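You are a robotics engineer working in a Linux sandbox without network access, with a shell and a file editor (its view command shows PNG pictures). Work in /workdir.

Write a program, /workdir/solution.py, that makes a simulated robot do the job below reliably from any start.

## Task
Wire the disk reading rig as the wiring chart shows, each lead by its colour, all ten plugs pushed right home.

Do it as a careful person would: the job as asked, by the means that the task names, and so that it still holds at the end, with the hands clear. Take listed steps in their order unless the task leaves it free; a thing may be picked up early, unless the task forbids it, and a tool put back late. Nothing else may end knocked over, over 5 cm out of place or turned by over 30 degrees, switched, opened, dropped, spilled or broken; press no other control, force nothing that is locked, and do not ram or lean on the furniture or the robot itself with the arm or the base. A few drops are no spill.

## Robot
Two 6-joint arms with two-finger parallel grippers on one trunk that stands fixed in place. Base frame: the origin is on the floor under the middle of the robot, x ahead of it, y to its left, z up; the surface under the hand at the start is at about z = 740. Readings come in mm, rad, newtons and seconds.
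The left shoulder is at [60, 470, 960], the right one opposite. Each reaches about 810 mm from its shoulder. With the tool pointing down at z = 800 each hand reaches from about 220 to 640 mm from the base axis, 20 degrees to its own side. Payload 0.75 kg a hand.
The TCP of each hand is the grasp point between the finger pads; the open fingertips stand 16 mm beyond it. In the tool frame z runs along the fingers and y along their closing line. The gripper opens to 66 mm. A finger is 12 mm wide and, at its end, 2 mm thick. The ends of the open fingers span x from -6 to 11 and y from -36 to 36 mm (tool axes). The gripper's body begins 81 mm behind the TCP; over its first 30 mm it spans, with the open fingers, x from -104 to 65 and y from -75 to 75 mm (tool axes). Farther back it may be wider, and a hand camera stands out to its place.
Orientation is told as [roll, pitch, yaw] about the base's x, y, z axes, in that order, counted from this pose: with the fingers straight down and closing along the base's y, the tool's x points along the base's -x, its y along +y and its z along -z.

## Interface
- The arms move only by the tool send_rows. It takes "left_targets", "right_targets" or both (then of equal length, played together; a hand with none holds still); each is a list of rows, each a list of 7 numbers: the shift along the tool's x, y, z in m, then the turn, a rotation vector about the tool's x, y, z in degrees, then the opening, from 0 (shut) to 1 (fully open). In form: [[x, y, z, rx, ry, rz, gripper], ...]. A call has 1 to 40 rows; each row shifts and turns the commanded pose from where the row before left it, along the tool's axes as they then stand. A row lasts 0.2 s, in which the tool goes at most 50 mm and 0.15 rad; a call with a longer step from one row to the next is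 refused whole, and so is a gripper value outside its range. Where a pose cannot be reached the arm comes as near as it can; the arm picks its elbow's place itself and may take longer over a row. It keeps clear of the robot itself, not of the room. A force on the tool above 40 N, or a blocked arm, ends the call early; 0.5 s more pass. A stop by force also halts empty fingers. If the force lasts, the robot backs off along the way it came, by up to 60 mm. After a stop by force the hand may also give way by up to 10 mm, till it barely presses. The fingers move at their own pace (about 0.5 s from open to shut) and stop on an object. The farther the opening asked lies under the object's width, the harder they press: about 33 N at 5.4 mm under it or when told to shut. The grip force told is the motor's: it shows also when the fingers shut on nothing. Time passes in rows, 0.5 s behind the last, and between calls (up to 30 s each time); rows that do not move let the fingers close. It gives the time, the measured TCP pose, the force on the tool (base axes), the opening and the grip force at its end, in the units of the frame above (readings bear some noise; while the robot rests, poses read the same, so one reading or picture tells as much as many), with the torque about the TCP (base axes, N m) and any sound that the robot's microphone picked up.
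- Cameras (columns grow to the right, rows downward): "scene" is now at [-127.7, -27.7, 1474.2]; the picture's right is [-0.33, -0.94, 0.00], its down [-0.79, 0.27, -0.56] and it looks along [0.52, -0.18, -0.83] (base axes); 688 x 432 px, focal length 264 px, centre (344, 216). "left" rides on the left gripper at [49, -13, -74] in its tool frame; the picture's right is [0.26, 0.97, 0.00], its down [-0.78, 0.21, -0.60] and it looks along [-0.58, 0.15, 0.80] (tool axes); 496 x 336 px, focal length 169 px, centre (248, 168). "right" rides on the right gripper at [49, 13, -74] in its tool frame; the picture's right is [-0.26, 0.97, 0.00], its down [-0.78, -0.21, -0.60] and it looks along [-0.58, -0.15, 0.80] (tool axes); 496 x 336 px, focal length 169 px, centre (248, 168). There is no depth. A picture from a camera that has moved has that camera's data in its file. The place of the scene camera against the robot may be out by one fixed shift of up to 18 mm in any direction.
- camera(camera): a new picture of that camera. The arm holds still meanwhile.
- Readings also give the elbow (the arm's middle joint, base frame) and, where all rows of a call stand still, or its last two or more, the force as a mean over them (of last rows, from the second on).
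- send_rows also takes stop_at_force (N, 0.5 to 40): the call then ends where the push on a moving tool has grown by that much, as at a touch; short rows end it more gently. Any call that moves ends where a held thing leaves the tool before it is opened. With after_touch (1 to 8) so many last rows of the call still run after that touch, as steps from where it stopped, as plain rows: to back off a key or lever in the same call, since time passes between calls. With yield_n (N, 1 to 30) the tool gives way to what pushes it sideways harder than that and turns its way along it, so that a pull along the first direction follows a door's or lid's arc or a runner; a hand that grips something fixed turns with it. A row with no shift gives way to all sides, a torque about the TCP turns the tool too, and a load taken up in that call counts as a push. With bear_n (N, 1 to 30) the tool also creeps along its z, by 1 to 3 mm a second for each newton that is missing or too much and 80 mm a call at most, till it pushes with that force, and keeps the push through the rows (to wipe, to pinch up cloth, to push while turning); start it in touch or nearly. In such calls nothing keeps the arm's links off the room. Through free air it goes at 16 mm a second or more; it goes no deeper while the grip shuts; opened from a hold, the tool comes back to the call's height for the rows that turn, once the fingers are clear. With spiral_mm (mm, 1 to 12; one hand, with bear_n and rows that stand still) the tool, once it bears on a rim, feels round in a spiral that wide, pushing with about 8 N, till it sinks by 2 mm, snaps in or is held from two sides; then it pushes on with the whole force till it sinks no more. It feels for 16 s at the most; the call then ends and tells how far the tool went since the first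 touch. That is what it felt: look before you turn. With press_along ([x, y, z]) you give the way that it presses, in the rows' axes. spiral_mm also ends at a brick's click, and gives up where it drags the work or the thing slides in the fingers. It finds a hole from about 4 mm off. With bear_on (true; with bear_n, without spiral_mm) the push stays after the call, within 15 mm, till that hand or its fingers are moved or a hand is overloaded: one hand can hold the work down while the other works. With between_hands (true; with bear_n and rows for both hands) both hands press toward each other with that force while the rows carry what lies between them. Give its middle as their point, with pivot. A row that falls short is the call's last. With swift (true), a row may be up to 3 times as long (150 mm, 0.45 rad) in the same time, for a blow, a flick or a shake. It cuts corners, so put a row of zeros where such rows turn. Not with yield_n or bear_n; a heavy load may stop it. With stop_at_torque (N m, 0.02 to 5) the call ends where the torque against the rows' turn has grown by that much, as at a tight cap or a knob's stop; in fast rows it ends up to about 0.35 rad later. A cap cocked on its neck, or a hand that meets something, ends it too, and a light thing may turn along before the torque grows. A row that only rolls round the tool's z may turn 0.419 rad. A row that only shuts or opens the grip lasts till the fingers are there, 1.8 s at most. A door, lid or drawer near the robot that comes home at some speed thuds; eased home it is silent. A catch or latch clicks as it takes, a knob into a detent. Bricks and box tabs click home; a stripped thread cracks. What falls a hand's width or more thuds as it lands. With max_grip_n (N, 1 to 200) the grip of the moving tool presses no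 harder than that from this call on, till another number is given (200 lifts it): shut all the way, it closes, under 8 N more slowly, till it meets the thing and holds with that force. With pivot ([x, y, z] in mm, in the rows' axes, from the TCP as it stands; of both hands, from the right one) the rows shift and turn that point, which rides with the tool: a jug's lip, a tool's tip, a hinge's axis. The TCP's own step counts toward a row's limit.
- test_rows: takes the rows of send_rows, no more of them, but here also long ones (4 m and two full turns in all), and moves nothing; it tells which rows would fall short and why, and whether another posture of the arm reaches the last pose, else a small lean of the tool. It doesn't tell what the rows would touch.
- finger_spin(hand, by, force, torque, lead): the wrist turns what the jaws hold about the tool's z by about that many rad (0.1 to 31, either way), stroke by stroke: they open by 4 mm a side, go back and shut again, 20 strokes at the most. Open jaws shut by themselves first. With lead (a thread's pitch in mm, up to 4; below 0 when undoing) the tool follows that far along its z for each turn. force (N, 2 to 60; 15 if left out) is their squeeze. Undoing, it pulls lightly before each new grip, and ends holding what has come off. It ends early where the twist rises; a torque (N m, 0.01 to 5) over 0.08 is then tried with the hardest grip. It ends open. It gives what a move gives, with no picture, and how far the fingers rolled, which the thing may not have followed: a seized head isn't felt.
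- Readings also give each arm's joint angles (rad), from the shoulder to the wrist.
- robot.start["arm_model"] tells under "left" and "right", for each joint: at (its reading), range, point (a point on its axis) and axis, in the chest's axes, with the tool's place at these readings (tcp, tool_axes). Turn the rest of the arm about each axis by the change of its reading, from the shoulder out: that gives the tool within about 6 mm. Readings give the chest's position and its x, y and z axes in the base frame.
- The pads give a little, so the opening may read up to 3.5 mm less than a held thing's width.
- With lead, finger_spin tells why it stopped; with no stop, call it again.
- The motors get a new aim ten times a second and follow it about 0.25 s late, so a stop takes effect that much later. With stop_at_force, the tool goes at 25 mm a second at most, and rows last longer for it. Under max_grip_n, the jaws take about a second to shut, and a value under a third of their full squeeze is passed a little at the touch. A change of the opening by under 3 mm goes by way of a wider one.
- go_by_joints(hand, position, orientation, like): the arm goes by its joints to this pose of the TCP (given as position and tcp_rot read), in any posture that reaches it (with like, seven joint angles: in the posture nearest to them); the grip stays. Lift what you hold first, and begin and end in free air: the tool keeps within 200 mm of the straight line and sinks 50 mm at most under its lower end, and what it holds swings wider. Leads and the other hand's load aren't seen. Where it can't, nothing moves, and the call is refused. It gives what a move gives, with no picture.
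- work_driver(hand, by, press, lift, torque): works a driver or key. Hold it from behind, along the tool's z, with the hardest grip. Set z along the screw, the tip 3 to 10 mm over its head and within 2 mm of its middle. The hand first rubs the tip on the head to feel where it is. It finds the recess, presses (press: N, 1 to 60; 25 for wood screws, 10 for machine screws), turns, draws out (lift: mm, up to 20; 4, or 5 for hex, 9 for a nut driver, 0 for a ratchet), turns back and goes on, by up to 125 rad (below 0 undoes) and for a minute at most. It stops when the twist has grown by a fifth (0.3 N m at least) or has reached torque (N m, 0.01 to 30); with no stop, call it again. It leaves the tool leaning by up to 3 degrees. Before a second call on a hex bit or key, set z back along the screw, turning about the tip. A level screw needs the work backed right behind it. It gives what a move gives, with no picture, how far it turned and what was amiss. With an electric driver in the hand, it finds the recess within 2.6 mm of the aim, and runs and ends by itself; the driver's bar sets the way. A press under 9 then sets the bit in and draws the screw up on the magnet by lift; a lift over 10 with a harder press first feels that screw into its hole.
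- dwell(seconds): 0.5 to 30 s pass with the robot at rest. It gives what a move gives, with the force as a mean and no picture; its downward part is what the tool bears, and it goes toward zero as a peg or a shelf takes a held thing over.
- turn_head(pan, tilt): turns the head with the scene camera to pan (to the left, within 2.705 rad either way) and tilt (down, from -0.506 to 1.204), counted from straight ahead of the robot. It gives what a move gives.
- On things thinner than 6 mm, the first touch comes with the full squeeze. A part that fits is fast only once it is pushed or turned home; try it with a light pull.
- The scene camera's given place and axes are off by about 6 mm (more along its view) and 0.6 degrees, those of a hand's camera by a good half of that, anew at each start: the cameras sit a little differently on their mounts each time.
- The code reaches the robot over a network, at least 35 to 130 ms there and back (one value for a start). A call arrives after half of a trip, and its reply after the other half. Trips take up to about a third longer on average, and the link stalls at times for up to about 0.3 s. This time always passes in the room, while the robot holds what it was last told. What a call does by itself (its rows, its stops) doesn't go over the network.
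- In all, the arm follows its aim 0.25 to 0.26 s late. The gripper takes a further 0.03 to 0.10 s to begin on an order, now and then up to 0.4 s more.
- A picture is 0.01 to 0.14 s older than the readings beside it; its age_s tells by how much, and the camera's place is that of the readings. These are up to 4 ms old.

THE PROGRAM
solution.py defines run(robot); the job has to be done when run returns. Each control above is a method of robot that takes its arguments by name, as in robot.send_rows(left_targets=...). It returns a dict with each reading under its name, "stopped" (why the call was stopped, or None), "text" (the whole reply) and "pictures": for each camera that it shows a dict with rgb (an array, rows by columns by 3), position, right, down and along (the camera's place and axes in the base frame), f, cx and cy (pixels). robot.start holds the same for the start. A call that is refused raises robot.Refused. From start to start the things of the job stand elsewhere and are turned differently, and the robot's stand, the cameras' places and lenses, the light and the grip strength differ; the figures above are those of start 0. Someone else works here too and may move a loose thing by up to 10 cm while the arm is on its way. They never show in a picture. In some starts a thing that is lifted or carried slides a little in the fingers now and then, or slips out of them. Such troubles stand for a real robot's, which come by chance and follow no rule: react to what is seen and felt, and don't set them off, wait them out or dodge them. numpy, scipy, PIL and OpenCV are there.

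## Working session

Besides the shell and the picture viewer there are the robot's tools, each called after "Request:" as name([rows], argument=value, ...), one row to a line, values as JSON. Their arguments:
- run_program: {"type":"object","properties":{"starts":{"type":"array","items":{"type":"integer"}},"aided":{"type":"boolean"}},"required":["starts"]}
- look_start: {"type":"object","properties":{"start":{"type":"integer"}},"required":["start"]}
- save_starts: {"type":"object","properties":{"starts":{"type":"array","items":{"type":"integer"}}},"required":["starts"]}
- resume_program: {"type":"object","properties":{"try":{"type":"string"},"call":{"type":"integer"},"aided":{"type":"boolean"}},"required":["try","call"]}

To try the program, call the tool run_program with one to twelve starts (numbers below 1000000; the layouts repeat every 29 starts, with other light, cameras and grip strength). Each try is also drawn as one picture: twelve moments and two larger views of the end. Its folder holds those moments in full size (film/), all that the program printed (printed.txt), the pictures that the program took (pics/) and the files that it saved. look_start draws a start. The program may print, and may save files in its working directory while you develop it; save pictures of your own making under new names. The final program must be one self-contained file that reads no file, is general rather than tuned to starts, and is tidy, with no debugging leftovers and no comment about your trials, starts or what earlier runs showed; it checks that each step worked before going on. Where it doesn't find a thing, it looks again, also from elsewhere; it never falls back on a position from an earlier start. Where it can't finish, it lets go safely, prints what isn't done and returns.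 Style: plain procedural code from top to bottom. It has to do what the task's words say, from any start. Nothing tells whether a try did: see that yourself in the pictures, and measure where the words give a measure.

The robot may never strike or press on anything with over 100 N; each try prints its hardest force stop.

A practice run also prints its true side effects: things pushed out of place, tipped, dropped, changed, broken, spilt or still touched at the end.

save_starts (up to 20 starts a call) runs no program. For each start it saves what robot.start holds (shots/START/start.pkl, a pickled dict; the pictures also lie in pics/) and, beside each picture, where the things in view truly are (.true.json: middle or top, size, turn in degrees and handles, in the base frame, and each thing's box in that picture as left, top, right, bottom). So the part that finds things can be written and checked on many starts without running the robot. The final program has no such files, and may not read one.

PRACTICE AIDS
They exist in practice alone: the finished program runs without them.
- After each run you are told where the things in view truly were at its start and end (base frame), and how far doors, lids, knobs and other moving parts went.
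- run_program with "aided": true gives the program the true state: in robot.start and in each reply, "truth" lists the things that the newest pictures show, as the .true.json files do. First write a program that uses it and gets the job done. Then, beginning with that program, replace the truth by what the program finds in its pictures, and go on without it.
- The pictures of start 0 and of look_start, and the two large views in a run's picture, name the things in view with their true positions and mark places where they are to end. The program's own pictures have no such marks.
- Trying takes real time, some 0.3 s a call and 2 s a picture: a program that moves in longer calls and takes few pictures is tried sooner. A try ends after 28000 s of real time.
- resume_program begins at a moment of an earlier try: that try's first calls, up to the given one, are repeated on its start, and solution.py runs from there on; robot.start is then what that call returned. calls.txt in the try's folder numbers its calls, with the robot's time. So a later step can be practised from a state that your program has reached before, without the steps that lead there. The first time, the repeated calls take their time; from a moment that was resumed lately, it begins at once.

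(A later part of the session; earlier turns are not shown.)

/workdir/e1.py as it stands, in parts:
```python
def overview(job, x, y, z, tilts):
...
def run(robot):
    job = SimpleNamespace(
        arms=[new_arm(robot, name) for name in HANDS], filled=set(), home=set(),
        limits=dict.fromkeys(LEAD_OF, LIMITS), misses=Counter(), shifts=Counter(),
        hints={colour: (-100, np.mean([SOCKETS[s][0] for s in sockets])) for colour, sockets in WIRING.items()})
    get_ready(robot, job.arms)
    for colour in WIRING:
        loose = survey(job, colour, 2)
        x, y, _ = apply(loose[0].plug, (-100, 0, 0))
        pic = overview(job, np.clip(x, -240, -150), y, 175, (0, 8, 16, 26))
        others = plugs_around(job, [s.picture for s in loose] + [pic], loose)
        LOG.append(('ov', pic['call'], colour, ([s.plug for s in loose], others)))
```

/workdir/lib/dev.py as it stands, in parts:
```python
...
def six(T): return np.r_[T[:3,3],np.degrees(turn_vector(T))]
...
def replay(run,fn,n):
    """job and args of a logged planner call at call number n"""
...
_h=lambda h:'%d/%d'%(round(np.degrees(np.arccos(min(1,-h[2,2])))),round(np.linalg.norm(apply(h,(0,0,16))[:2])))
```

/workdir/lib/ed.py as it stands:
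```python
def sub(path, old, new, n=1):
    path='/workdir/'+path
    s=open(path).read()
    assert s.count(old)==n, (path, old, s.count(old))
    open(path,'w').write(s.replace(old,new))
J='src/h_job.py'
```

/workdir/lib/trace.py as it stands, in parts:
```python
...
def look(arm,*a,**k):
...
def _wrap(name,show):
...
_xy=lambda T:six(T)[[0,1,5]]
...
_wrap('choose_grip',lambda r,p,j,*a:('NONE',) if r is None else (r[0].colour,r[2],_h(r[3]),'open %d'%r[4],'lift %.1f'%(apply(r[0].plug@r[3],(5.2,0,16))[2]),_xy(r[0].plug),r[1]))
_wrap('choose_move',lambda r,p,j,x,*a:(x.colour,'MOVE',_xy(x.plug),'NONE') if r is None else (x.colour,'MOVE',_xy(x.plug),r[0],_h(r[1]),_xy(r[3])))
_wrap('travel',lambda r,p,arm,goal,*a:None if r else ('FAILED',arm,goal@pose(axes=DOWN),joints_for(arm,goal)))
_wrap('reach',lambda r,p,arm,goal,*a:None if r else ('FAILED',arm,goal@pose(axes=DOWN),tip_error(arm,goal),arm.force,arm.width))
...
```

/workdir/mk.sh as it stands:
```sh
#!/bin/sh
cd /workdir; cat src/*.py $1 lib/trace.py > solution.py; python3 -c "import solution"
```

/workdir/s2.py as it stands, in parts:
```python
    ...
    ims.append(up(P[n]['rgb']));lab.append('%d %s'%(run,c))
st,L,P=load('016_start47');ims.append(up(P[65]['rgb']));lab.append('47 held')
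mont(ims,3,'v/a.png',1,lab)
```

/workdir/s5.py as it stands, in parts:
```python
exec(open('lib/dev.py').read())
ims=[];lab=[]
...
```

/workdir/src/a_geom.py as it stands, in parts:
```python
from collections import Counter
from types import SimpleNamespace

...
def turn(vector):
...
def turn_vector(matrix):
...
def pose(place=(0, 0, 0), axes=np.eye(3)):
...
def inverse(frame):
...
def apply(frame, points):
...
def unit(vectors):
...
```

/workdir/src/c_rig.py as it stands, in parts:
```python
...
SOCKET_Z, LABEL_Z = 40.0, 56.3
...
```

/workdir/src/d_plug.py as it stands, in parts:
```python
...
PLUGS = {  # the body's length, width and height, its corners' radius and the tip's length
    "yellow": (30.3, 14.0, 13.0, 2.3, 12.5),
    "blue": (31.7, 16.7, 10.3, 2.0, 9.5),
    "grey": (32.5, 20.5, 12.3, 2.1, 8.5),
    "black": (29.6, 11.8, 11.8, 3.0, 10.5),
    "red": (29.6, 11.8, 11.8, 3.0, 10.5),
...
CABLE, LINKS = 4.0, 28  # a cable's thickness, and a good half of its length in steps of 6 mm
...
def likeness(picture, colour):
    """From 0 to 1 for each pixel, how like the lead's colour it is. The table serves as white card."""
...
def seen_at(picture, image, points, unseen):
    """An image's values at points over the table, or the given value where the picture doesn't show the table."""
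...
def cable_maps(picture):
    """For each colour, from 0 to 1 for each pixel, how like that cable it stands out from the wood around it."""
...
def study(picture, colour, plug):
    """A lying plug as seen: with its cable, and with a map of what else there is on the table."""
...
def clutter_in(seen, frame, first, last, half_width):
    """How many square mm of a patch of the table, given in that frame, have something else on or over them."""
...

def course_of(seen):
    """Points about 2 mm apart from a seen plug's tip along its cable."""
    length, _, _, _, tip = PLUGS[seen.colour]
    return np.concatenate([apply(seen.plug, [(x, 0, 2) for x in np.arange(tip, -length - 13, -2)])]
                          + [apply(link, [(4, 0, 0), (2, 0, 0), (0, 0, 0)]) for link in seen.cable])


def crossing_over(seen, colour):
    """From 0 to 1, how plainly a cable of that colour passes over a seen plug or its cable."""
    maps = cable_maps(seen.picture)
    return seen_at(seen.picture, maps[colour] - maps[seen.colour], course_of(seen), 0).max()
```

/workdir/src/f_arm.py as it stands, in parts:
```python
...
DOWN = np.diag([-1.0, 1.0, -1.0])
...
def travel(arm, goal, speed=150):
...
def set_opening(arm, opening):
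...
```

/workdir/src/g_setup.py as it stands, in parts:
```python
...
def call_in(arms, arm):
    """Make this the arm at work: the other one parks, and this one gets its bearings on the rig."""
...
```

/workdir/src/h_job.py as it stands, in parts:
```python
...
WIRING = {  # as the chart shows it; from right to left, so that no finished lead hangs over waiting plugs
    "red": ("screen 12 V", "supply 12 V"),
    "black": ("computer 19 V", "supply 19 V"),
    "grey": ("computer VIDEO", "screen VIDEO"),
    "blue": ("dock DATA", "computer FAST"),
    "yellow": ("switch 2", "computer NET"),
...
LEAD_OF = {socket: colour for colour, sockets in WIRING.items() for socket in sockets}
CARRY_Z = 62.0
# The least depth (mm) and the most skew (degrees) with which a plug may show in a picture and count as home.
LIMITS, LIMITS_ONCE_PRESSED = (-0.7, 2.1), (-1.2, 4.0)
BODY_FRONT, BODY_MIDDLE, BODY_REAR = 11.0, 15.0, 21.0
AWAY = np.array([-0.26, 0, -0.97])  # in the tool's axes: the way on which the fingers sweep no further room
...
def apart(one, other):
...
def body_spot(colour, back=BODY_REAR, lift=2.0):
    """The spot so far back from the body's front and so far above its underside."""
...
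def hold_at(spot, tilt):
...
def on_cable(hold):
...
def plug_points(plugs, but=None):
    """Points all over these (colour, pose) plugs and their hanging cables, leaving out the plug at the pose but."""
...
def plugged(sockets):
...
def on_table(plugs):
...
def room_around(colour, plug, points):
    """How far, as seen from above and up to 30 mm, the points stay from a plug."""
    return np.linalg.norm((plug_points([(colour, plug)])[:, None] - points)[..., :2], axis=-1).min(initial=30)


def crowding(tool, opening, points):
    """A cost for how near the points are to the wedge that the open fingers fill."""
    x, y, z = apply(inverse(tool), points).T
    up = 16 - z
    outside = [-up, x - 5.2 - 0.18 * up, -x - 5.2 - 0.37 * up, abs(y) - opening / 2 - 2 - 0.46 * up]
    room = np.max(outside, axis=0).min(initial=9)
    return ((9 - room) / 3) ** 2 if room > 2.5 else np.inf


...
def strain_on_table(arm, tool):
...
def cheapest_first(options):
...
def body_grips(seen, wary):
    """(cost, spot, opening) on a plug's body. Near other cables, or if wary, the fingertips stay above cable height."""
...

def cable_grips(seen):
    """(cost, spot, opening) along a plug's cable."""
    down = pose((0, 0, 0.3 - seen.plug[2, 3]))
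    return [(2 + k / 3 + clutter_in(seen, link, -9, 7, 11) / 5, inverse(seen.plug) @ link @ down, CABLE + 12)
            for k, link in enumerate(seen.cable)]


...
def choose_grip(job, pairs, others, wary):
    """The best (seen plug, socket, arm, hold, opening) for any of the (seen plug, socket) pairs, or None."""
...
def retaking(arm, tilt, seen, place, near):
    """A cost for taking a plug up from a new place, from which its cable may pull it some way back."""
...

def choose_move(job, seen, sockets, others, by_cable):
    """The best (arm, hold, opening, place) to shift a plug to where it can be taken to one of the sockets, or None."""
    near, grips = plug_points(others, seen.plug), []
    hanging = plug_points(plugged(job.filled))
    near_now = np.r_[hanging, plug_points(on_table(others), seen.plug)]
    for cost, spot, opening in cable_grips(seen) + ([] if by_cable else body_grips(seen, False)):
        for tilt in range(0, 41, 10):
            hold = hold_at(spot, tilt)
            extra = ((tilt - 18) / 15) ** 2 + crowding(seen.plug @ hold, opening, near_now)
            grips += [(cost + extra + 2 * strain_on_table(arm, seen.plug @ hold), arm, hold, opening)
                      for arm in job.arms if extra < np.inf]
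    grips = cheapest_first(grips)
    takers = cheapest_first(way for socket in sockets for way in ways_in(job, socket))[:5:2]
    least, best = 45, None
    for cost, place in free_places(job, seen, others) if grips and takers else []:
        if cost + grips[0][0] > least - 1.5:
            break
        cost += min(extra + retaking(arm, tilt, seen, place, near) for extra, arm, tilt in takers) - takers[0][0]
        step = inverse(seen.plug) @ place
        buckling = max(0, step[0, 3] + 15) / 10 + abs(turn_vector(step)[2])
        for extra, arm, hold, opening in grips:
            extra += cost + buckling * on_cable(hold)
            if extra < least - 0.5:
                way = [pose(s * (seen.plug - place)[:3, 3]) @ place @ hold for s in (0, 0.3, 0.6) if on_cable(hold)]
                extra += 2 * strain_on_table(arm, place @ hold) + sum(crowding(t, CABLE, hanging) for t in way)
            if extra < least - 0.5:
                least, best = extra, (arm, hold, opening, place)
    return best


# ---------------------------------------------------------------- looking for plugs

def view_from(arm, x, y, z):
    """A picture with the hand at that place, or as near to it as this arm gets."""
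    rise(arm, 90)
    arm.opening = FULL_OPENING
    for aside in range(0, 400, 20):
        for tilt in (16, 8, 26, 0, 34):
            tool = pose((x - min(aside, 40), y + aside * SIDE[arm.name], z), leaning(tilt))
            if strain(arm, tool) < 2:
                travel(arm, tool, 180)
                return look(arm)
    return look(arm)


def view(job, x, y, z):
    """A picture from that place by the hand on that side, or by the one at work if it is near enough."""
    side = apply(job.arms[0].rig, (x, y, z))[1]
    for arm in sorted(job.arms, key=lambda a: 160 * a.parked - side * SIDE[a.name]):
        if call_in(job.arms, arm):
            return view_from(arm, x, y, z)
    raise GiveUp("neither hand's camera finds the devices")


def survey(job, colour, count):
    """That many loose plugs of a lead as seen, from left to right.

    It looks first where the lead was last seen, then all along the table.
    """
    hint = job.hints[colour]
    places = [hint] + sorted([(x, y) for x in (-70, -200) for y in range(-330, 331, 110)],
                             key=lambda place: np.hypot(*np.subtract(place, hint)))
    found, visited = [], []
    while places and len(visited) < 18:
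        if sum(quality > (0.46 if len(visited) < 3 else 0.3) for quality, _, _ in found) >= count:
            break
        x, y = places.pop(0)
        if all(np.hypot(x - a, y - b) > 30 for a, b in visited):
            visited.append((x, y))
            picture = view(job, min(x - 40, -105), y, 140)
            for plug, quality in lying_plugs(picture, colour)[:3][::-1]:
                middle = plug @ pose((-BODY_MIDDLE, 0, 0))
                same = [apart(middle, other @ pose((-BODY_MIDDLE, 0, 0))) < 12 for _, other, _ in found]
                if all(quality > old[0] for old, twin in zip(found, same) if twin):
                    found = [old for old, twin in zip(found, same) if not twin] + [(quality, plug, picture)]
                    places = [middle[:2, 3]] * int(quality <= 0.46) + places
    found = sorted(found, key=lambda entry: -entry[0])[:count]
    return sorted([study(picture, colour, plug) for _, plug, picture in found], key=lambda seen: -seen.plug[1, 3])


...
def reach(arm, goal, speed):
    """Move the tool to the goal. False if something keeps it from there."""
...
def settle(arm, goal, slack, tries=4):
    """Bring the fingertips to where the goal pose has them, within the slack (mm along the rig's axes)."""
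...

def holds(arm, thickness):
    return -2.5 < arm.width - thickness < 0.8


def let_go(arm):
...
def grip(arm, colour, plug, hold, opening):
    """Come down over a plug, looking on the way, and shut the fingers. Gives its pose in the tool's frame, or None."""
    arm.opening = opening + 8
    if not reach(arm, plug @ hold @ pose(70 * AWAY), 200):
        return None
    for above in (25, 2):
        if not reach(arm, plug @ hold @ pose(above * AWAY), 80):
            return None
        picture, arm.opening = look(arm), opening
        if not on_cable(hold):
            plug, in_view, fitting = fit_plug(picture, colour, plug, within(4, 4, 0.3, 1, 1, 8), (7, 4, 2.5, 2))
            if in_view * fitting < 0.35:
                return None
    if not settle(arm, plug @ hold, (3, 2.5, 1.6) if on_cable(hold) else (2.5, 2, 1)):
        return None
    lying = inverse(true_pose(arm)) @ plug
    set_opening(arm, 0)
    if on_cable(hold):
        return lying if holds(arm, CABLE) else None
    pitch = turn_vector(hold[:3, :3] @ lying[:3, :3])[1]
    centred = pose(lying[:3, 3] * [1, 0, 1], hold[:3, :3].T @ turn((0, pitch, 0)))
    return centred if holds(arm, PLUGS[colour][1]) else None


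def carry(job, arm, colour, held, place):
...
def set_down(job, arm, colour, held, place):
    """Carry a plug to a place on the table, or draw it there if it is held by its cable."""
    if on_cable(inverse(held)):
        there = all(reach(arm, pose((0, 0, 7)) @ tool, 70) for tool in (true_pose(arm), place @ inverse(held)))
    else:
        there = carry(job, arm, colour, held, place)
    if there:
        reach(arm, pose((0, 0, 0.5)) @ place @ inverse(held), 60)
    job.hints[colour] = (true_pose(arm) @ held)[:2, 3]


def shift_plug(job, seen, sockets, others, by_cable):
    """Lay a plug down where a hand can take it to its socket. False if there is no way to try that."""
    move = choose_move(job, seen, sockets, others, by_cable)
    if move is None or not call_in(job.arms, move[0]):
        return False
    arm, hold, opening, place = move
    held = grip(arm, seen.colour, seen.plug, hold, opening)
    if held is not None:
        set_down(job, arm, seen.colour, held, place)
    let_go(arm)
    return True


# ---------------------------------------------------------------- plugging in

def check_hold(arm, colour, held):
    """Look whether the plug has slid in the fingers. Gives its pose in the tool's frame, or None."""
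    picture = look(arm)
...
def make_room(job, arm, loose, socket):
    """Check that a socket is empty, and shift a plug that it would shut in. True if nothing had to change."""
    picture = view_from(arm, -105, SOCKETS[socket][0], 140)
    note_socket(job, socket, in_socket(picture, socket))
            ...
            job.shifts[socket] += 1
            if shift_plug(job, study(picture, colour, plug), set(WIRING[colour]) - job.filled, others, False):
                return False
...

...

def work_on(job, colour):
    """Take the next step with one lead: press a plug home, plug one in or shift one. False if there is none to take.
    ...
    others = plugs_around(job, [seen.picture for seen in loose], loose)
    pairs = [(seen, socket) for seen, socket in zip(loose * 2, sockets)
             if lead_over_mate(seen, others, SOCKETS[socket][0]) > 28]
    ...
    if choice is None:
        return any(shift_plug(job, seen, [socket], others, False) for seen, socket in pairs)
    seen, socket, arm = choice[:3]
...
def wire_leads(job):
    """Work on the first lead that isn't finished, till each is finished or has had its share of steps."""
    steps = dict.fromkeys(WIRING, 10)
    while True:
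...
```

```bash
cd /workdir && python3 - <<'E'
exec(open('lib/ed.py').read())
D='src/d_plug.py'
s=open(D).read()
a=s.index('def course_of')
s=s[:a]+'''def course_of(seen):
    """Points 2 mm apart along a seen plug and its cable. The last three for each link belong to the cable."""
    body = apply(seen.plug, [(-back, 0, 2) for back in np.arange(6, PLUGS[seen.colour][0] + 13, 2)])
    return np.concatenate([body] + [apply(link, [(4, 0, 0), (2, 0, 0), (0, 0, 0)]) for link in seen.cable])


def lies_under(seen, colour, count=None):
    """Whether a cable of that colour passes over a seen plug's course, or over so many of its first points."""
    maps = cable_maps(seen.picture)
    return seen_at(seen.picture, maps[colour] - maps[seen.colour], course_of(seen)[:count], 0).max() > 0.33


def gaps(points, others):
    """How far, as seen from above and up to 30 mm, each of the points is from the nearest of the others."""
    return np.linalg.norm((points[:, None] - others)[..., :2], axis=-1).min(axis=1, initial=30)


def cable_aside(picture, colour, tool):
    """How far along the closing line of a tool's pose a cable lies from its fingertips, or None."""
    steps = np.arange(-9, 9.1, 0.5)
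    points = apply(tool, [[(x, y + side, 16) for x in range(-6, 9, 2) for side in (-1.5, 0, 1.5)] for y in steps])
    scores = seen_at(picture, likeness(picture, colour), points * [1, 1, 0] + [0, 0, 3], 0).mean(1) - abs(steps) / 100
    return steps[scores.argmax()] if scores.max() > 0.15 else None


'''
open(D,'w').write(s)

sub(J,'''    """How far, as seen from above and up to 30 mm, the points stay from a plug."""
    return np.linalg.norm((plug_points([(colour, plug)])[:, None] - points)[..., :2], axis=-1).min(initial=30)
''','''    return gaps(plug_points([(colour, plug)]), points).min()
''')
sub(J,'''    """A cost for how near the points are to the wedge that the open fingers fill."""
    x, y, z = apply(inverse(tool), points).T
    up = 16 - z
    outside = [-up, x - 5.2 - 0.18 * up, -x - 5.2 - 0.37 * up, abs(y) - opening / 2 - 2 - 0.46 * up]
    room = np.max(outside, axis=0).min(initial=9)
    return ((9 - room) / 3) ** 2 if room > 2.5 else np.inf
''','''    """A cost for how near the points are to the wedge that the fingers fill. Their backs may ease hanging cable aside."""
    x, y, z = apply(inverse(tool), points).T
    up = 16 - z
    give = 0.4 * up * np.clip((-40 - points[:, 0]) / 30, 0, 1) * (points[:, 2] > SOCKET_Z / 2)
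    ends = np.max([-up, x - 5.2 - 0.18 * up, -x - 5.2 - 0.37 * up], axis=0)
    sides = abs(y) - opening / 2 - 2 - 0.46 * up
    room, untouched = (np.maximum(ends, sides + eased).min(initial=9) for eased in (give, 0))
    return ((9 - room) / 3) ** 2 + (room - untouched) / 2 if room > 2.5 else np.inf
''')
sub(J,'''def cable_grips(seen):
    """(cost, spot, opening) along a plug's cable."""
    down = pose((0, 0, 0.3 - seen.plug[2, 3]))
    return [(2 + k / 3 + clutter_in(seen, link, -9, 7, 11) / 5, inverse(seen.plug) @ link @ down, CABLE + 12)
            for k, link in enumerate(seen.cable)]
''','''def cable_grips(seen, best, count):
    """(cost, spot, opening) on so many first links of a plug's cable, of which one is the best to hold."""
    return [(2 + abs(k - best) / 3 + clutter_in(seen, link, -9, 7, 11) / 5,
             inverse(seen.plug) @ link @ pose((0, 0, 0.3 - link[2, 3])), CABLE + 12)
            for k, link in enumerate(seen.cable[:count]) if seen.plain[k] > 0.35]


def links_to_pull(job, seen):
    """How many links of a plug's cable may be pulled. Beyond a lead that it is draped over, the plug would catch."""
    course, count = course_of(seen), 16
    for colour, plug in plugged(job.filled):
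        close = np.flatnonzero(gaps(course, plug_points([(colour, plug)])) < 8)
        if colour != seen.colour and len(close) and not lies_under(seen, colour, close[0] + 18):
            count = min(count, max(0, len(seen.cable) - (len(course) - close[0]) // 3))
    return count
''')
sub(J,'''def choose_move(job, seen, sockets, others, by_cable):''','''def choose_move(job, seen, sockets, others, spots):''')
sub(J,'''in cable_grips(seen) + ([] if by_cable else body_grips(seen, False)):''','''in spots:''')
sub(J,'''

# ---------------------------------------------------------------- looking for plugs

def view_from(arm, x, y, z):''','''

def easiest(job, options):
    """Of (cost, tool poses, more) options, the best once an arm's strain is counted: (arm, poses, more) or None."""
    least, best = np.inf, None
    for cost, tools, more in cheapest_first(options)[:150]:
        for arm in job.arms if cost < least - 0.5 else []:
            total = cost + arm.parked + sum(strain_on_table(arm, tool) for tool in tools)
            if total < least:
                least, best = total, (arm, tools, more)
    return best


def choose_rake(job, seen, others):
    """The best way for the fingertips to push a plug to where there is more room: (arm, poses, place) or None."""
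    colour, plug = seen.colour, seen.plug
    near, own = plug_points(others, plug), plug_points([(colour, plug)])
    options = []
    for way in [turn((0, 0, angle)) @ [length, 0, 0] for angle in np.radians(range(80, 281, 20)) for length in (25, 50)]:
        place = pose(way) @ plug
        cost = min(8, crowding(place @ hold_at(body_spot(colour), 20), PLUGS[colour][1] + 9, near))
        cost += max(0, place[0, 3] + 85) / 4 + ((30 - room_around(colour, place, near)) / 10) ** 2
        for back in (10, 20, 34) if place[0, 3] > -180 else []:
            start = apply(plug, (-back, 0, 4.7 - plug[2, 3])) - (PLUGS[colour][1] / 2 + 17) * unit(way)
            for heading, tilt in product((-0.5, 0, 0.5), (8, 18, 28)):
                first = hold_at(pose(start, turn((0, 0, heading))), tilt)
                tools = [pose(s * (way + 9 * unit(way))) @ first for s in np.linspace(0, 1, 6)]
                extra = max(crowding(tool, RAKE_OPENING, near) for tool in tools) + crowding(first, RAKE_OPENING, own)
                options.append((cost + extra + abs(back - 20) / 10 + abs(heading) + tilt / 15, tools[::5], place))
    return easiest(job, options)


def choose_swing(job, upper, lower, others):
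    """The best way to swing a lead's loop round its plugs, off another: (arm, poses, (plug, hold, opening)) or None."""
    course, below = (np.concatenate([course_of(seen) for seen in lead]) for lead in (upper, lower))
    pivot = pose(np.mean([apply(seen.plug, (-BODY_MIDDLE, 0, 0)) for seen in upper], axis=0))
    near, hanging = plug_points(others), plug_points(plugged(job.filled))
    swings = []
    for angle, aside in product(np.radians(range(-70, 71, 10)), range(-60, 61, 20)):
        swing = pose((0, aside, 0)) @ pivot @ pose(axes=turn((0, 0, angle))) @ inverse(pivot)
        room = gaps(apply(swing, course), np.r_[below, hanging]).min()
        if room > 10:
            heading = turn_vector(swing @ upper[0].plug)[2]
            swings.append((abs(angle) + abs(aside) / 40 + 2 * heading ** 2 + (30 - room) / 20, swing))
    options = []
    for (cost, swing), seen, tilt in product(cheapest_first(swings)[:3], upper, (0, 15)):
        for extra, spot, opening in cable_grips(seen, 20, LINKS):
            hold = hold_at(spot, tilt)
            tools = [seen.plug @ hold, swing @ seen.plug @ hold]
            extra += crowding(tools[0], opening, near) + crowding(pose((0, 0, 12)) @ tools[1], opening, near)
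            options.append((cost + extra, tools, (seen.plug, hold, opening)))
    return easiest(job, options) if gaps(course, below).min() < 4 else None


# ---------------------------------------------------------------- looking for plugs

def view_from(arm, x, y, z, lean=16):''')
sub(J,"for tilt in (16, 8, 26, 0, 34):","for tilt in sorted((0, 8, 16, 26, 34), key=lambda tilt: abs(tilt - lean)):")
sub(J,"def view(job, x, y, z):","def view(job, x, y, z, lean=16):")
sub(J,"return view_from(arm, x, y, z)","return view_from(arm, x, y, z, lean)")
sub(J,'''def survey(job''','''def overview(job, plug):
    """A picture from so high above a lying plug's cable that the whole lead shows."""
    x, y, _ = apply(plug, (-100, 0, 0))
    return view(job, np.clip(x, -240, -150), y, 175, 0)


def survey(job''')
sub(J,"CARRY_Z = 62.0\n","CARRY_Z = 62.0\nRAKE_OPENING = 5.0\n")
sub('src/a_geom.py',"from types","from itertools import product\nfrom types")
sub(J,'''def holds(arm, thickness):
    return -2.5 < arm.width - thickness < 0.8
''','''def holds(arm, thickness, excess=0.8):
    return -2.7 < arm.width - thickness < excess
''')
sub(J,'''        if not on_cable(hold):
            plug, in_view''','''        if on_cable(hold):
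            aside = cable_aside(picture, colour, plug @ hold)
            if aside is None:
                return None
            plug = pose(aside * (plug @ hold)[:3, 1]) @ plug
        else:
            plug, in_view''')
sub(J,"return centred if holds(arm, PLUGS[colour][1]) else None","return centred if holds(arm, PLUGS[colour][1], 0) else None  # any wider, and a cable is caught beside the plug")
sub(J,"reach(arm, pose((0, 0, 7)) @ tool, 70)","reach(arm, pose((0, 0, 14)) @ tool, 70)")
sub(J,'''def shift_plug(job, seen, sockets, others, by_cable):
    """Lay a plug down where a hand can take it to its socket. False if there is no way to try that."""
    move = choose_move(job, seen, sockets, others, by_cable)
''','''def shift_plug(job, seen, sockets, others, by_cable=False):
    """Lay a plug down where a hand can take it to its socket. False if there is no way to try that."""
    whole = study(overview(job, seen.plug), seen.colour, seen.plug)
    spots = cable_grips(whole, 0, links_to_pull(job, whole)) + ([] if by_cable else body_grips(seen, False))
    move = choose_move(job, seen, sockets, others, spots)
''')
sub(J,'''

# ---------------------------------------------------------------- plugging in
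''','''

def rake_plug(job, seen, others):
    """Push a plug out of a tight place with the fingertips. False if there is no way to try that."""
    rake = choose_rake(job, seen, others)
    if rake is None or not call_in(job.arms, rake[0]):
        return False
    arm, (first, last), place = rake
    if reach(arm, first @ pose(70 * AWAY), 200):
        look(arm)
        set_opening(arm, RAKE_OPENING)
        if reach(arm, first @ pose(2 * AWAY), 70) and settle(arm, first, (3, 3, 1.5)):
            travel(arm, last, 30)
            job.hints[seen.colour] = place[:2, 3]
    let_go(arm)
    return True


def shift_neighbour(job, seen, others):
    """Shift another lead's plug that lies close against this one. False if there is no way to try that."""
    for colour, plug in on_table(others):
        if colour != seen.colour and room_around(colour, plug, plug_points([(seen.colour, seen.plug)])) < 14:
            return shift_plug(job, study(seen.picture, colour, plug), set(WIRING[colour]) - job.filled, others)
    return False


def lift_off(job, loose, others):
    """Take a waiting lead off this one, on top of which it would ride along. True if that was tried.

    Leads that pass both over and under each other are left so, since they would only pull each other.
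    """
    colour = loose[0].colour
    waiting = [other for other in WIRING if other != colour and job.filled.isdisjoint(WIRING[other])]
    picture = overview(job, loose[0].plug) if waiting else loose[0].picture
    lower = [study(picture, colour, seen.plug) for seen in loose]
    for other in waiting:
        on_top = any(lies_under(seen, other) for seen in lower)
        upper = [study(picture, other, seen.plug) for seen in survey(job, other, 2)] if on_top else []
        free = len(upper) == 2 and not any(lies_under(seen, colour) for seen in upper)
        swing = choose_swing(job, upper, lower, others) if free else None
        if swing and call_in(job.arms, swing[0]):
            arm, (first, last), (plug, hold, opening) = swing
            if grip(arm, other, plug, hold, opening) is not None:
                all(reach(arm, pose((0, 0, up)) @ tool, 70) for up, tool in ((35, first), (35, last), (12, last)))
            let_go(arm)
            return True
    return False


# ---------------------------------------------------------------- plugging in
''')
sub(J,"set(WIRING[colour]) - job.filled, others, False):","set(WIRING[colour]) - job.filled, others):")
sub(J,'''def work_on(job, colour):''','''def free_plug(job, seen, socket, others):
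    """Get a plug out of a place from which it can't be taken, by other means each time. False if there are none."""
    means = [lambda: shift_plug(job, seen, [socket], others), lambda: shift_neighbour(job, seen, others),
             lambda: rake_plug(job, seen, others)]
    for _ in means:
        job.freeings[socket] += 1
        if means[(job.freeings[socket] - 1) % len(means)]():
            return True
    return False


def work_on(job, colour):''')
sub(J,'''    pairs = [(seen, socket) for seen, socket in zip(loose * 2, sockets)''','''    if len(loose) == 2 and job.swings[colour] < 2 and lift_off(job, loose, others):
        job.swings[colour] += 1
        return True
    pairs = [(seen, socket) for seen, socket in zip(loose * 2, sockets)''')
sub(J,"any(shift_plug(job, seen, [socket], others, False) for","any(free_plug(job, seen, socket, others) for")
sub(J,"misses=Counter(), shifts=Counter(),","misses=Counter(), shifts=Counter(), freeings=Counter(), swings=Counter(),")
sub(J,"steps = dict.fromkeys(WIRING, 10)","steps = dict.fromkeys(WIRING, 12)")
sub('lib/trace.py',"_wrap('travel',","""_wrap('choose_rake',lambda r,p,j,x,*a:(x.colour,'MOVE rake',_xy(x.plug),'NONE') if r is None else (x.colour,'MOVE rake',_xy(x.plug),r[0],[t@pose((0,0,16),DOWN) for t in r[1]]))
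_wrap('choose_swing',lambda r,p,j,u,*a:(u[0].colour,'MOVE swing',[_xy(x.plug) for x in u],'NONE') if r is None else (u[0].colour,'MOVE swing',[_xy(x.plug) for x in u],r[0],[_xy(t@pose((0,0,16),DOWN)) for t in r[1]]))
_wrap('cable_aside',lambda r,p,*a:('FAILED',) if r is None else (r,))
_wrap('lies_under',lambda r,p,x,c,*a:(x.colour,c,a,x.picture) if r else None)
_wrap('links_to_pull',lambda r,p,j,x:(r,len(x.cable)))
_wrap('travel',""")
E
cat > s6.py <<'E'
exec(open('lib/dev.py').read())
np.set_printoptions(precision=0)
for run,n in (('016_start14',277),('016_start36',356),('016_start47',103),('016_start29',110),('016_start29',174),('016_start29',587),('016_start10',152)):
    job,(seen,socks,others,bc),P=replay(run,'choose_move',n)
    print(run,six(seen.plug),len(seen.cable),links_to_pull(job,seen),socks)
    t=time.time();r=choose_grip(job,[(seen,socks[0])],others,False);print('  grip',r and (r[2].name,_h(r[3])),'%.1fs'%(time.time()-t))
    t=time.time();r=choose_move(job,seen,socks,others,cable_grips(seen,0,links_to_pull(job,seen))+body_grips(seen,False));print('  move',r and (r[0].name,_h(r[1]),six(r[3])),'%.1fs'%(time.time()-t))
    t=time.time();r=choose_rake(job,seen,others);print('  rake',r and (r[0].name,[str(six(t@pose((0,0,16),DOWN))) for t in r[1]]),'%.1fs'%(time.time()-t))
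E
python3 s6.py
```

```text
016_start14 [-80. -55.   6.  -0.   0.  49.] 8 0 ['screen VIDEO']
  grip None 0.5s
  move None 0.5s
  rake ('left', ['[-60. -62.   6.   0. -18.   0.]', '[-119.  -62.    6.    0.  -18.    0.]']) 0.3s
016_start36 [-25. 197.   6.  -0.   0.  10.] 13 16 ['computer NET']
  grip ('left', '33/15') 0.5s
  move ('left', '10/49', array([-70., 212.,   6.,   0.,   0.,  10.])) 1.6s
  rake ('left', ['[-63. 167.   7.  -7. -27. -28.]', '[-57. 201.   7.  -7. -27. -28.]']) 0.4s
016_start47 [ -40. -253.    6.   -0.   -0.  -91.] 3 16 ['supply 19 V']
  grip None 0.4s
  move None 0.4s
  rake ('right', ['[ -19. -235.    7.    0.  -28.    0.]', '[ -74. -255.    7.    0.  -28.    0.]']) 0.3s
016_start29 [-11.  12.   6.  -0.  -0.  66.] 28 16 ['screen VIDEO']
  grip None 0.9s
  move ('right', '20/141', array([-70., -48.,   6.,   0.,   0.,   0.])) 1.1s
  rake ('right', ['[-20.  30.   7.   0. -28.   0.]', '[-14.  -4.   7.   0. -28.   0.]']) 0.5s
016_start29 [ -69. -140.    6.   -0.    0.   14.] 7 16 ['computer 19 V']
  grip None 0.4s
  move ('right', '10/49', array([ -70., -170.,    6.,    0.,    0.,    0.])) 1.7s
  rake ('right', ['[ -90. -168.    6.    0.  -18.    0.]', '[-120. -117.    6.    0.  -18.    0.]']) 0.3s
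016_start29 [ -31. -186.    6.    0.   -0.  -29.] 12 2 ['computer 19 V']
  grip None 0.8s
  move None 0.5s
  rake None 0.3s
016_start10 [ -57. -128.    6.   -0.    0.  -25.] 12 2 ['screen VIDEO']
  grip ('right', '24/15') 0.6s
  move ('right', '10/15', array([ -70., -158.,    6.,    0.,    0.,    0.])) 1.8s
  rake ('right', ['[ -41. -114.    6.    4.  -18.   28.]', '[ -96. -134.    6.    4.  -18.   28.]']) 0.3s
```

```bash
cd /workdir && python3 - <<'E'
exec(open('lib/ed.py').read())
sub(J,'''        cost += min(extra + retaking(arm, tilt, seen, place, near) for extra, arm, tilt in takers) - takers[0][0]
        step = inverse(seen.plug) @ place
        buckling = max(0, step[0, 3] + 15) / 10 + abs(turn_vector(step)[2])
        for extra, arm, hold, opening in grips:
            extra += cost + buckling * on_cable(hold)
''','''        cost += min(12, *(extra - takers[0][0] + retaking(arm, tilt, seen, place, near) for extra, arm, tilt in takers))
        step = inverse(seen.plug) @ place
        for extra, arm, hold, opening in grips:
            bending = max(0, step[0, 3] + 15) / 10 + abs(turn_vector(step)[2]) * (apart(hold, np.eye(4)) / 45) ** 2
            extra += cost + bending * on_cable(hold)
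''')
sub(J,"course, count = course_of(seen), 16","course, count = course_of(seen), 13")
sub(J,'''    for way in [turn((0, 0, angle)) @ [length, 0, 0] for angle in np.radians(range(80, 281, 20)) for length in (25, 50)]:
''','''    for angle, length in product(np.radians(range(90, 271, 15)), (25, 50)):
        way = turn((0, 0, angle)) @ [length, 0, 0]
''')
sub(J,'''        for back in (10, 20, 34) if place[0, 3] > -180 else []:
            start = apply(plug, (-back, 0, 4.7 - plug[2, 3])) - (PLUGS[colour][1] / 2 + 17) * unit(way)
            for heading, tilt in product((-0.5, 0, 0.5), (8, 18, 28)):
''','''        for (back, width), heading, tilt in product(((10, body), (20, body), (38, 2)), (-0.5, 0, 0.5), (8, 18, 28)):
            start = apply(plug, (-back, 0, 4.7 - plug[2, 3])) - (width / 2 + 17) * unit(way)
            if start[0] < -9 and place[0, 3] > -180:
''')
sub(J,'''    colour, plug = seen.colour, seen.plug
    near, own =''','''    colour, plug, body = seen.colour, seen.plug, PLUGS[seen.colour][1]
    near, own =''')
sub(J,"hold_at(body_spot(colour), 20), PLUGS[colour][1] + 9, near))","hold_at(body_spot(colour), 20), body + 9, near))")
E
python3 s6.py | grep -A3 start29; ./mk.sh
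```

```text
016_start29 [-11.  12.   6.  -0.  -0.  66.] 28 13 ['screen VIDEO']
  grip None 1.0s
  move ('right', '30/117', array([-110.,  -18.,    6.,    0.,    0.,   66.])) 1.1s
  rake ('right', ['[-15.  30.   7.   0. -28.   0.]', '[-15.  -4.   7.   0. -28.   0.]']) 0.2s
016_start29 [ -69. -140.    6.   -0.    0.   14.] 7 13 ['computer 19 V']
  grip None 0.5s
  move ('right', '10/49', array([ -70., -170.,    6.,    0.,    0.,    0.])) 1.5s
  rake ('right', ['[ -97. -165.    6.    0.  -18.    0.]', '[-126. -114.    6.    0.  -18.    0.]']) 0.3s
016_start29 [ -31. -186.    6.    0.   -0.  -29.] 12 2 ['computer 19 V']
  grip None 0.6s
  move None 0.5s
  rake None 0.4s
```

Request:
run_program(starts=[29,14,36,47,15,3,0,43])

```text
start 29: the program ran to its end; ended at 527 s after 390 calls; force stops 0; side effects: none; picture: runs/018_start29/film.png
truly, at the start (base frame, mm): yellow network lead middle [325.0, 156.0, 743.0]; yellow network plug middle [409.0, 222.0, 746.0], turned -66.0 degrees; yellow network plug middle [430.0, 175.0, 746.0], turned -65.0 degrees; blue data lead middle [266.0, 102.0, 744.0]; blue data plug middle [371.0, 109.0, 745.0], turned -99.0 degrees; blue data plug middle [362.0, 57.0, 745.0], turned -101.0 degrees; grey video lead middle [353.0, -65.0, 746.0]; grey video plug middle [432.0, 6.0, 746.0], turned -62.0 degrees; grey video plug middle [457.0, -39.0, 746.0], turned -62.0 degrees; black power lead middle [299.0, -75.0, 743.0]; black power plug middle [401.0, -101.0, 746.0], turned -119.0 degrees; black power plug middle [376.0, -147.0, 746.0], turned -119.0 degrees; red power lead middle [290.0, -202.0, 743.0]; red power plug middle [388.0, -241.0, 746.0], turned -126.0 degrees; red power plug middle [357.0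, -283.0, 746.0], turned -126.0 degrees
truly, at the end (base frame, mm): yellow network lead middle [395.0, 168.0, 765.0]; yellow network plug middle [488.0, 268.0, 780.0], turned -90.0 degrees; yellow network plug middle [488.0, 70.0, 780.0], turned -90.0 degrees; blue data lead middle [387.0, 88.0, 760.0]; blue data plug middle [485.0, 144.0, 780.0], turned -90.0 degrees; blue data plug middle [485.0, 32.0, 780.0], turned -90.0 degrees; grey video lead middle [386.0, -110.0, 763.0]; grey video plug middle [485.0, -51.0, 780.0], turned -90.0 degrees; grey video plug middle [485.0, -168.0, 780.0], turned -90.0 degrees; black power lead middle [393.0, -187.0, 764.0]; black power plug middle [487.0, -97.0, 780.0], turned -90.0 degrees; black power plug middle [487.0, -278.0, 780.0], turned -90.0 degrees; red power lead middle [387.0, -264.0, 759.0]; red power plug middle [487.0, -218.0, 780.0], turned -91.0 degrees; red power plug middle [486.0, -312.0, 779.0], turned -90.0 degrees
All ten plugs are home.

start 14: the program ran to its end; ended at 778 s after 534 calls; force stops 1, the hardest at 40 N; side effects: none; picture: runs/018_start14/film.png
truly, at the start (base frame, mm): yellow network lead middle [309.0, 260.0, 744.0]; yellow network plug middle [395.0, 323.0, 746.0], turned -66.0 degrees; yellow network plug middle [417.0, 274.0, 747.0], turned -69.0 degrees; blue data lead middle [388.0, 209.0, 743.0]; blue data plug middle [486.0, 246.0, 745.0], turned -84.0 degrees; blue data plug middle [492.0, 194.0, 745.0], turned -84.0 degrees; grey video lead middle [374.0, 53.0, 743.0]; grey video plug middle [450.0, 125.0, 746.0], turned -66.0 degrees; grey video plug middle [475.0, 78.0, 746.0], turned -58.0 degrees; black power lead middle [391.0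, 42.0, 744.0]; black power plug middle [490.0, 9.0, 746.0], turned -124.0 degrees; black power plug middle [460.0, -41.0, 746.0], turned -127.0 degrees; red power lead middle [367.0, -176.0, 743.0]; red power plug middle [462.0, -130.0, 746.0], turned -78.0 degrees; red power plug middle [472.0, -180.0, 746.0], turned -78.0 degrees
truly, at the end (base frame, mm): yellow network lead middle [445.0, 268.0, 765.0]; yellow network plug middle [538.0, 368.0, 780.0], turned -90.0 degrees; yellow network plug middle [539.0, 170.0, 780.0], turned -90.0 degrees; blue data lead middle [437.0, 188.0, 760.0]; blue data plug middle [536.0, 244.0, 780.0], turned -90.0 degrees; blue data plug middle [535.0, 132.0, 780.0], turned -90.0 degrees; grey video lead middle [438.0, -4.0, 761.0]; grey video plug middle [535.0, 49.0, 780.0], turned -90.0 degrees; grey video plug middle [535.0, -68.0, 780.0], turned -90.0 degrees; black power lead middle [443.0, -87.0, 762.0]; black power plug middle [537.0, 3.0, 780.0], turned -90.0 degrees; black power plug middle [537.0, -178.0, 780.0], turned -91.0 degrees; red power lead middle [437.0, -164.0, 761.0]; red power plug middle [537.0, -118.0, 780.0], turned -90.0 degrees; red power plug middle [537.0, -212.0, 780.0], turned -90.0 degrees; pink t-shirt middle [427.0, -606.0, 768.0], its own corners (two of the hem, then the upper outer ends) [[364.0, -588.0, 742.0], [393.0, -675.0, 742.0], [423.0, -702.0, 741.0], [383.0, -524.0, 741.0]], the middle of its top edge [527.0, -627.0, 742.0], 20% lying open
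All ten plugs are home.

start 36: the program ran to its end; ended at 536 s after 395 calls; force stops 0; side effects: none; picture: runs/018_start36/film.png
truly, at the start (base frame, mm): yellow network lead middle [350.0, 179.0, 744.0]; yellow network plug middle [459.0, 210.0, 746.0], turned -87.0 degrees; yellow network plug middle [449.0, 153.0, 747.0], turned -88.0 degrees; blue data lead middle [363.0, 98.0, 744.0]; blue data plug middle [461.0, 111.0, 745.0], turned -99.0 degrees; blue data plug middle [466.0, 62.0, 745.0], turned -98.0 degrees; grey video lead middle [363.0, -94.0, 743.0]; grey video plug middle [435.0, -18.0, 746.0], turned -58.0 degrees; grey video plug middle [463.0, -62.0, 746.0], turned -58.0 degrees; black power lead middle [354.0, -192.0, 744.0]; black power plug middle [455.0, -157.0, 746.0], turned -84.0 degrees; black power plug middle [457.0, -208.0, 746.0], turned -86.0 degrees; red power lead middle [383.0, -264.0, 743.0]; red power plug middle [489.0, -256.0, 746.0], turned -99.0 degrees; red power plug middle [479.0, -307.0, 746.0], turned -100.0 degrees
truly, at the end (base frame, mm): yellow network lead middle [448.0, 168.0, 759.0]; yellow network plug middle [539.0, 268.0, 780.0], turned -90.0 degrees; yellow network plug middle [538.0, 70.0, 780.0], turned -90.0 degrees; blue data lead middle [437.0, 88.0, 760.0]; blue data plug middle [535.0, 144.0, 780.0], turned -90.0 degrees; blue data plug middle [536.0, 32.0, 780.0], turned -90.0 degrees; grey video lead middle [437.0, -109.0, 760.0]; grey video plug middle [535.0, -51.0, 780.0], turned -90.0 degrees; grey video plug middle [535.0, -168.0, 780.0], turned -90.0 degrees; black power lead middle [461.0, -184.0, 774.0]; black power plug middle [537.0, -97.0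, 780.0], turned 90.0 degrees; black power plug middle [536.0, -277.0, 780.0], turned 88.0 degrees; red power lead middle [437.0, -265.0, 761.0]; red power plug middle [537.0, -218.0, 780.0], turned -90.0 degrees; red power plug middle [537.0, -312.0, 780.0], turned -90.0 degrees
All ten plugs are home.

start 47: the program ran to its end; ended at 543 s after 367 calls; force stops 0; side effects: none; picture: runs/018_start47/film.png
truly, at the start (base frame, mm): yellow network lead middle [372.0, 306.0, 743.0]; yellow network plug middle [478.0, 322.0, 746.0], turned -95.0 degrees; yellow network plug middle [473.0, 270.0, 746.0], turned -95.0 degrees; blue data lead middle [373.0, 145.0, 744.0]; blue data plug middle [466.0, 201.0, 745.0], turned -74.0 degrees; blue data plug middle [473.0, 150.0, 745.0], turned -72.0 degrees; grey video lead middle [385.0, 118.0, 743.0]; grey video plug middle [489.0, 99.0, 746.0], turned -114.0 degrees; grey video plug middle [467.0, 52.0, 746.0], turned -115.0 degrees; black power lead middle [349.0, -38.0, 745.0]; black power plug middle [436.0, 2.0, 746.0], turned -89.0 degrees; black power plug middle [437.0, -50.0, 746.0], turned -89.0 degrees; red power lead middle [273.0, -109.0, 740.0]; red power plug middle [368.0, -64.0, 746.0], turned -79.0 degrees; red power plug middle [378.0, -115.0, 746.0], turned -79.0 degrees
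truly, at the end (base frame, mm): yellow network lead middle [445.0, 269.0, 764.0]; yellow network plug middle [538.0, 368.0, 780.0], turned -90.0 degrees; yellow network plug middle [539.0, 170.0, 780.0], turned -90.0 degrees; blue data lead middle [437.0, 187.0, 761.0]; blue data plug middle [535.0, 244.0, 780.0], turned -90.0 degrees; blue data plug middle [535.0, 132.0, 780.0], turned -90.0 degrees; grey video lead middle [436.0, -10.0, 764.0]; grey video plug middle [535.0, 49.0, 780.0], turned -90.0 degrees; grey video plug middle [535.0, -68.0, 780.0], turned -90.0 degrees; black power lead middle [451.0, -98.0, 768.0]; black power plug middle [537.0, 3.0, 780.0], turned -89.0 degrees; black power plug middle [537.0, -178.0, 780.0], turned -90.0 degrees; red power lead middle [437.0, -165.0, 760.0]; red power plug middle [537.0, -118.0, 780.0], turned -90.0 degrees; red power plug middle [537.0, -212.0, 780.0], turned -90.0 degrees; pink t-shirt middle [427.0, -606.0, 768.0], its own corners (two of the hem, then the upper outer ends) [[364.0, -588.0, 742.0], [393.0, -675.0, 742.0], [423.0, -702.0, 741.0], [383.0, -524.0, 741.0]], the middle of its top edge [527.0, -627.0, 742.0], 20% lying open
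All ten plugs are home.

start 15: the program ran to its end; ended at 809 s after 541 calls; force stops 0; side effects: none; picture: runs/018_start15/film.png
truly, at the start (base frame, mm): yellow network lead middle [299.0, 206.0, 744.0]; yellow network plug middle [401.0, 246.0, 746.0], turned -83.0 degrees; yellow network plug middle [403.0, 196.0, 747.0], turned -80.0 degrees; blue data lead middle [326.0, 136.0, 744.0]; blue data plug middle [429.0, 157.0, 745.0], turned -93.0 degrees; blue data plug middle [427.0, 105.0, 745.0], turned -94.0 degrees; grey video lead middle [299.0, -43.0, 743.0]; grey video plug middle [384.0, 18.0, 746.0], turned -69.0 degrees; grey video plug middle [403.0, -30.0, 746.0], turned -69.0 degrees; black power lead middle [343.0, -84.0, 744.0]; black power plug middle [448.0, -72.0, 746.0], turned -98.0 degrees; black power plug middle [441.0, -124.0, 746.0], turned -98.0 degrees; red power lead middle [329.0, -297.0, 743.0]; red power plug middle [417.0, -239.0, 746.0], turned -71.0 degrees; red power plug middle [434.0, -288.0, 746.0], turned -71.0 degrees
truly, at the end (base frame, mm): yellow network lead middle [398.0, 170.0, 759.0]; yellow network plug middle [489.0, 268.0, 780.0], turned -90.0 degrees; yellow network plug middle [489.0, 70.0, 780.0], turned -90.0 degrees; blue data lead middle [387.0, 88.0, 761.0]; blue data plug middle [485.0, 144.0, 780.0], turned -90.0 degrees; blue data plug middle [485.0, 32.0, 780.0], turned -90.0 degrees; grey video lead middle [387.0, -110.0, 760.0]; grey video plug middle [485.0, -51.0, 780.0], turned -89.0 degrees; grey video plug middle [486.0, -168.0, 780.0], turned -90.0 degrees; black power lead middle [394.0, -191.0, 765.0]; black power plug middle [487.0, -97.0,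 781.0], turned -90.0 degrees; black power plug middle [487.0, -278.0, 780.0], turned -91.0 degrees; red power lead middle [387.0, -265.0, 761.0]; red power plug middle [487.0, -218.0, 780.0], turned -90.0 degrees; red power plug middle [487.0, -312.0, 780.0], turned -90.0 degrees
All ten plugs are home.

start 3: the program ran to its end; ended at 567 s after 381 calls; force stops 0; side effects: none; picture: runs/018_start3/film.png
truly, at the start (base frame, mm): yellow network lead middle [255.0, 249.0, 744.0]; yellow network plug middle [354.0, 293.0, 746.0], turned -80.0 degrees; yellow network plug middle [360.0, 239.0, 747.0], turned -81.0 degrees; blue data lead middle [300.0, 186.0, 743.0]; blue data plug middle [405.0, 185.0, 745.0], turned -106.0 degrees; blue data plug middle [392.0, 134.0, 745.0], turned -105.0 degrees; grey video lead middle [351.0, 89.0, 743.0]; grey video plug middle [456.0, 105.0, 746.0], turned -99.0 degrees; grey video plug middle [448.0, 53.0, 746.0], turned -99.0 degrees; black power lead middle [336.0, -24.0, 743.0]; black power plug middle [442.0, -23.0, 746.0], turned -103.0 degrees; black power plug middle [430.0, -73.0, 746.0], turned -103.0 degrees; red power lead middle [254.0, -166.0, 742.0]; red power plug middle [359.0, -156.0, 746.0], turned -99.0 degrees; red power plug middle [351.0, -207.0, 746.0], turned -99.0 degrees
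truly, at the end (base frame, mm): yellow network lead middle [395.0, 218.0, 765.0]; yellow network plug middle [489.0, 318.0, 780.0], turned -90.0 degrees; yellow network plug middle [488.0, 120.0, 780.0], turned -90.0 degrees; blue data lead middle [387.0, 138.0, 761.0]; blue data plug middle [485.0, 194.0, 780.0], turned -90.0 degrees; blue data plug middle [485.0, 82.0, 780.0], turned -90.0 degrees; grey video lead middle [386.0, -64.0, 764.0]; grey video plug middle [486.0, -1.0, 780.0], turned -90.0 degrees; grey video plug middle [486.0, -118.0, 780.0], turned -90.0 degrees; black power lead middle [393.0, -138.0, 765.0]; black power plug middle [487.0, -47.0, 780.0], turned -90.0 degrees; black power plug middle [487.0, -228.0, 780.0], turned -91.0 degrees; red power lead middle [387.0, -215.0, 761.0]; red power plug middle [487.0, -168.0, 780.0], turned -90.0 degrees; red power plug middle [487.0, -262.0, 780.0], turned -90.0 degrees; pink t-shirt middle [377.0, -656.0, 768.0], its own corners (two of the hem, then the upper outer ends) [[314.0, -638.0, 742.0], [343.0, -725.0, 742.0], [373.0, -752.0, 741.0], [333.0, -574.0, 741.0]], the middle of its top edge [477.0, -677.0, 742.0], 20% lying open
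All ten plugs are home.

start 0: the program ran to its end; ended at 490 s after 354 calls; force stops 0; side effects: none; picture: runs/018_start0/film.png
truly, at the start (base frame, mm): yellow network lead middle [325.0, 156.0, 743.0]; yellow network plug middle [409.0, 222.0, 746.0], turned -66.0 degrees; yellow network plug middle [430.0, 175.0, 746.0], turned -65.0 degrees; blue data lead middle [266.0, 102.0, 744.0]; blue data plug middle [371.0, 109.0, 745.0], turned -99.0 degrees; blue data plug middle [362.0, 57.0, 745.0], turned -101.0 degrees; grey video lead middle [353.0, -65.0, 746.0]; grey video plug middle [432.0, 6.0, 746.0], turned -62.0 degrees; grey video plug middle [457.0, -39.0, 746.0], turned -62.0 degrees; black power lead middle [299.0, -75.0, 743.0]; black power plug middle [401.0, -101.0, 746.0], turned -119.0 degrees; black power plug middle [376.0, -147.0, 746.0], turned -119.0 degrees; red power lead middle [290.0, -202.0, 743.0]; red power plug middle [388.0, -241.0, 746.0], turned -126.0 degrees; red power plug middle [357.0, -283.0, 746.0], turned -126.0 degrees
truly, at the end (base frame, mm): yellow network lead middle [395.0, 169.0, 765.0]; yellow network plug middle [489.0, 268.0, 780.0], turned -90.0 degrees; yellow network plug middle [489.0, 70.0, 780.0], turned -90.0 degrees; blue data lead middle [387.0, 87.0, 761.0]; blue data plug middle [485.0, 144.0, 781.0], turned -90.0 degrees; blue data plug middle [486.0, 32.0, 780.0], turned -90.0 degrees; grey video lead middle [385.0, -110.0, 764.0]; grey video plug middle [485.0, -51.0, 780.0], turned -90.0 degrees; grey video plug middle [485.0, -168.0, 780.0], turned -90.0 degrees; black power lead middle [393.0, -187.0, 765.0]; black power plug middle [487.0, -97.0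, 780.0], turned -90.0 degrees; black power plug middle [486.0, -278.0, 781.0], turned -91.0 degrees; red power lead middle [387.0, -265.0, 760.0]; red power plug middle [487.0, -218.0, 780.0], turned -90.0 degrees; red power plug middle [487.0, -312.0, 780.0], turned -90.0 degrees
All ten plugs are home.

start 43: the program ran to its end; ended at 658 s after 450 calls; force stops 0; side effects: none; picture: runs/018_start43/film.png
truly, at the start (base frame, mm): yellow network lead middle [309.0, 260.0, 744.0]; yellow network plug middle [395.0, 323.0, 746.0], turned -66.0 degrees; yellow network plug middle [417.0, 274.0, 747.0], turned -69.0 degrees; blue data lead middle [388.0, 209.0, 743.0]; blue data plug middle [486.0, 246.0, 745.0], turned -84.0 degrees; blue data plug middle [492.0, 194.0, 745.0], turned -84.0 degrees; grey video lead middle [374.0, 53.0, 743.0]; grey video plug middle [450.0, 125.0, 746.0], turned -66.0 degrees; grey video plug middle [475.0, 78.0, 746.0], turned -58.0 degrees; black power lead middle [391.0, 42.0, 744.0]; black power plug middle [490.0, 9.0, 746.0], turned -124.0 degrees; black power plug middle [460.0, -41.0, 746.0], turned -127.0 degrees; red power lead middle [367.0, -176.0, 743.0]; red power plug middle [462.0, -130.0, 746.0], turned -78.0 degrees; red power plug middle [472.0, -180.0, 746.0], turned -78.0 degrees
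truly, at the end (base frame, mm): yellow network lead middle [445.0, 268.0, 766.0]; yellow network plug middle [538.0, 368.0, 780.0], turned -90.0 degrees; yellow network plug middle [538.0, 170.0, 780.0], turned -90.0 degrees; blue data lead middle [437.0, 188.0, 761.0]; blue data plug middle [535.0, 244.0, 780.0], turned -90.0 degrees; blue data plug middle [536.0, 132.0, 780.0], turned -90.0 degrees; grey video lead middle [454.0, -14.0, 766.0]; grey video plug middle [535.0, -68.0, 780.0], turned -90.0 degrees; grey video plug middle [535.0, 49.0, 780.0], turned -90.0 degrees; black power lead middle [443.0, -84.0, 763.0]; black power plug middle [537.0, 3.0, 780.0], turned -90.0 degrees; black power plug middle [537.0, -178.0, 780.0], turned -91.0 degrees; red power lead middle [437.0, -165.0, 761.0]; red power plug middle [537.0, -118.0, 780.0], turned -90.0 degrees; red power plug middle [537.0, -212.0, 780.0], turned -90.0 degrees; pink t-shirt middle [427.0, -606.0, 768.0], its own corners (two of the hem, then the upper outer ends) [[364.0, -588.0, 742.0], [393.0, -675.0, 742.0], [423.0, -702.0, 741.0], [383.0, -524.0, 741.0]], the middle of its top edge [527.0, -627.0, 742.0], 20% lying open
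All ten plugs are home.
```

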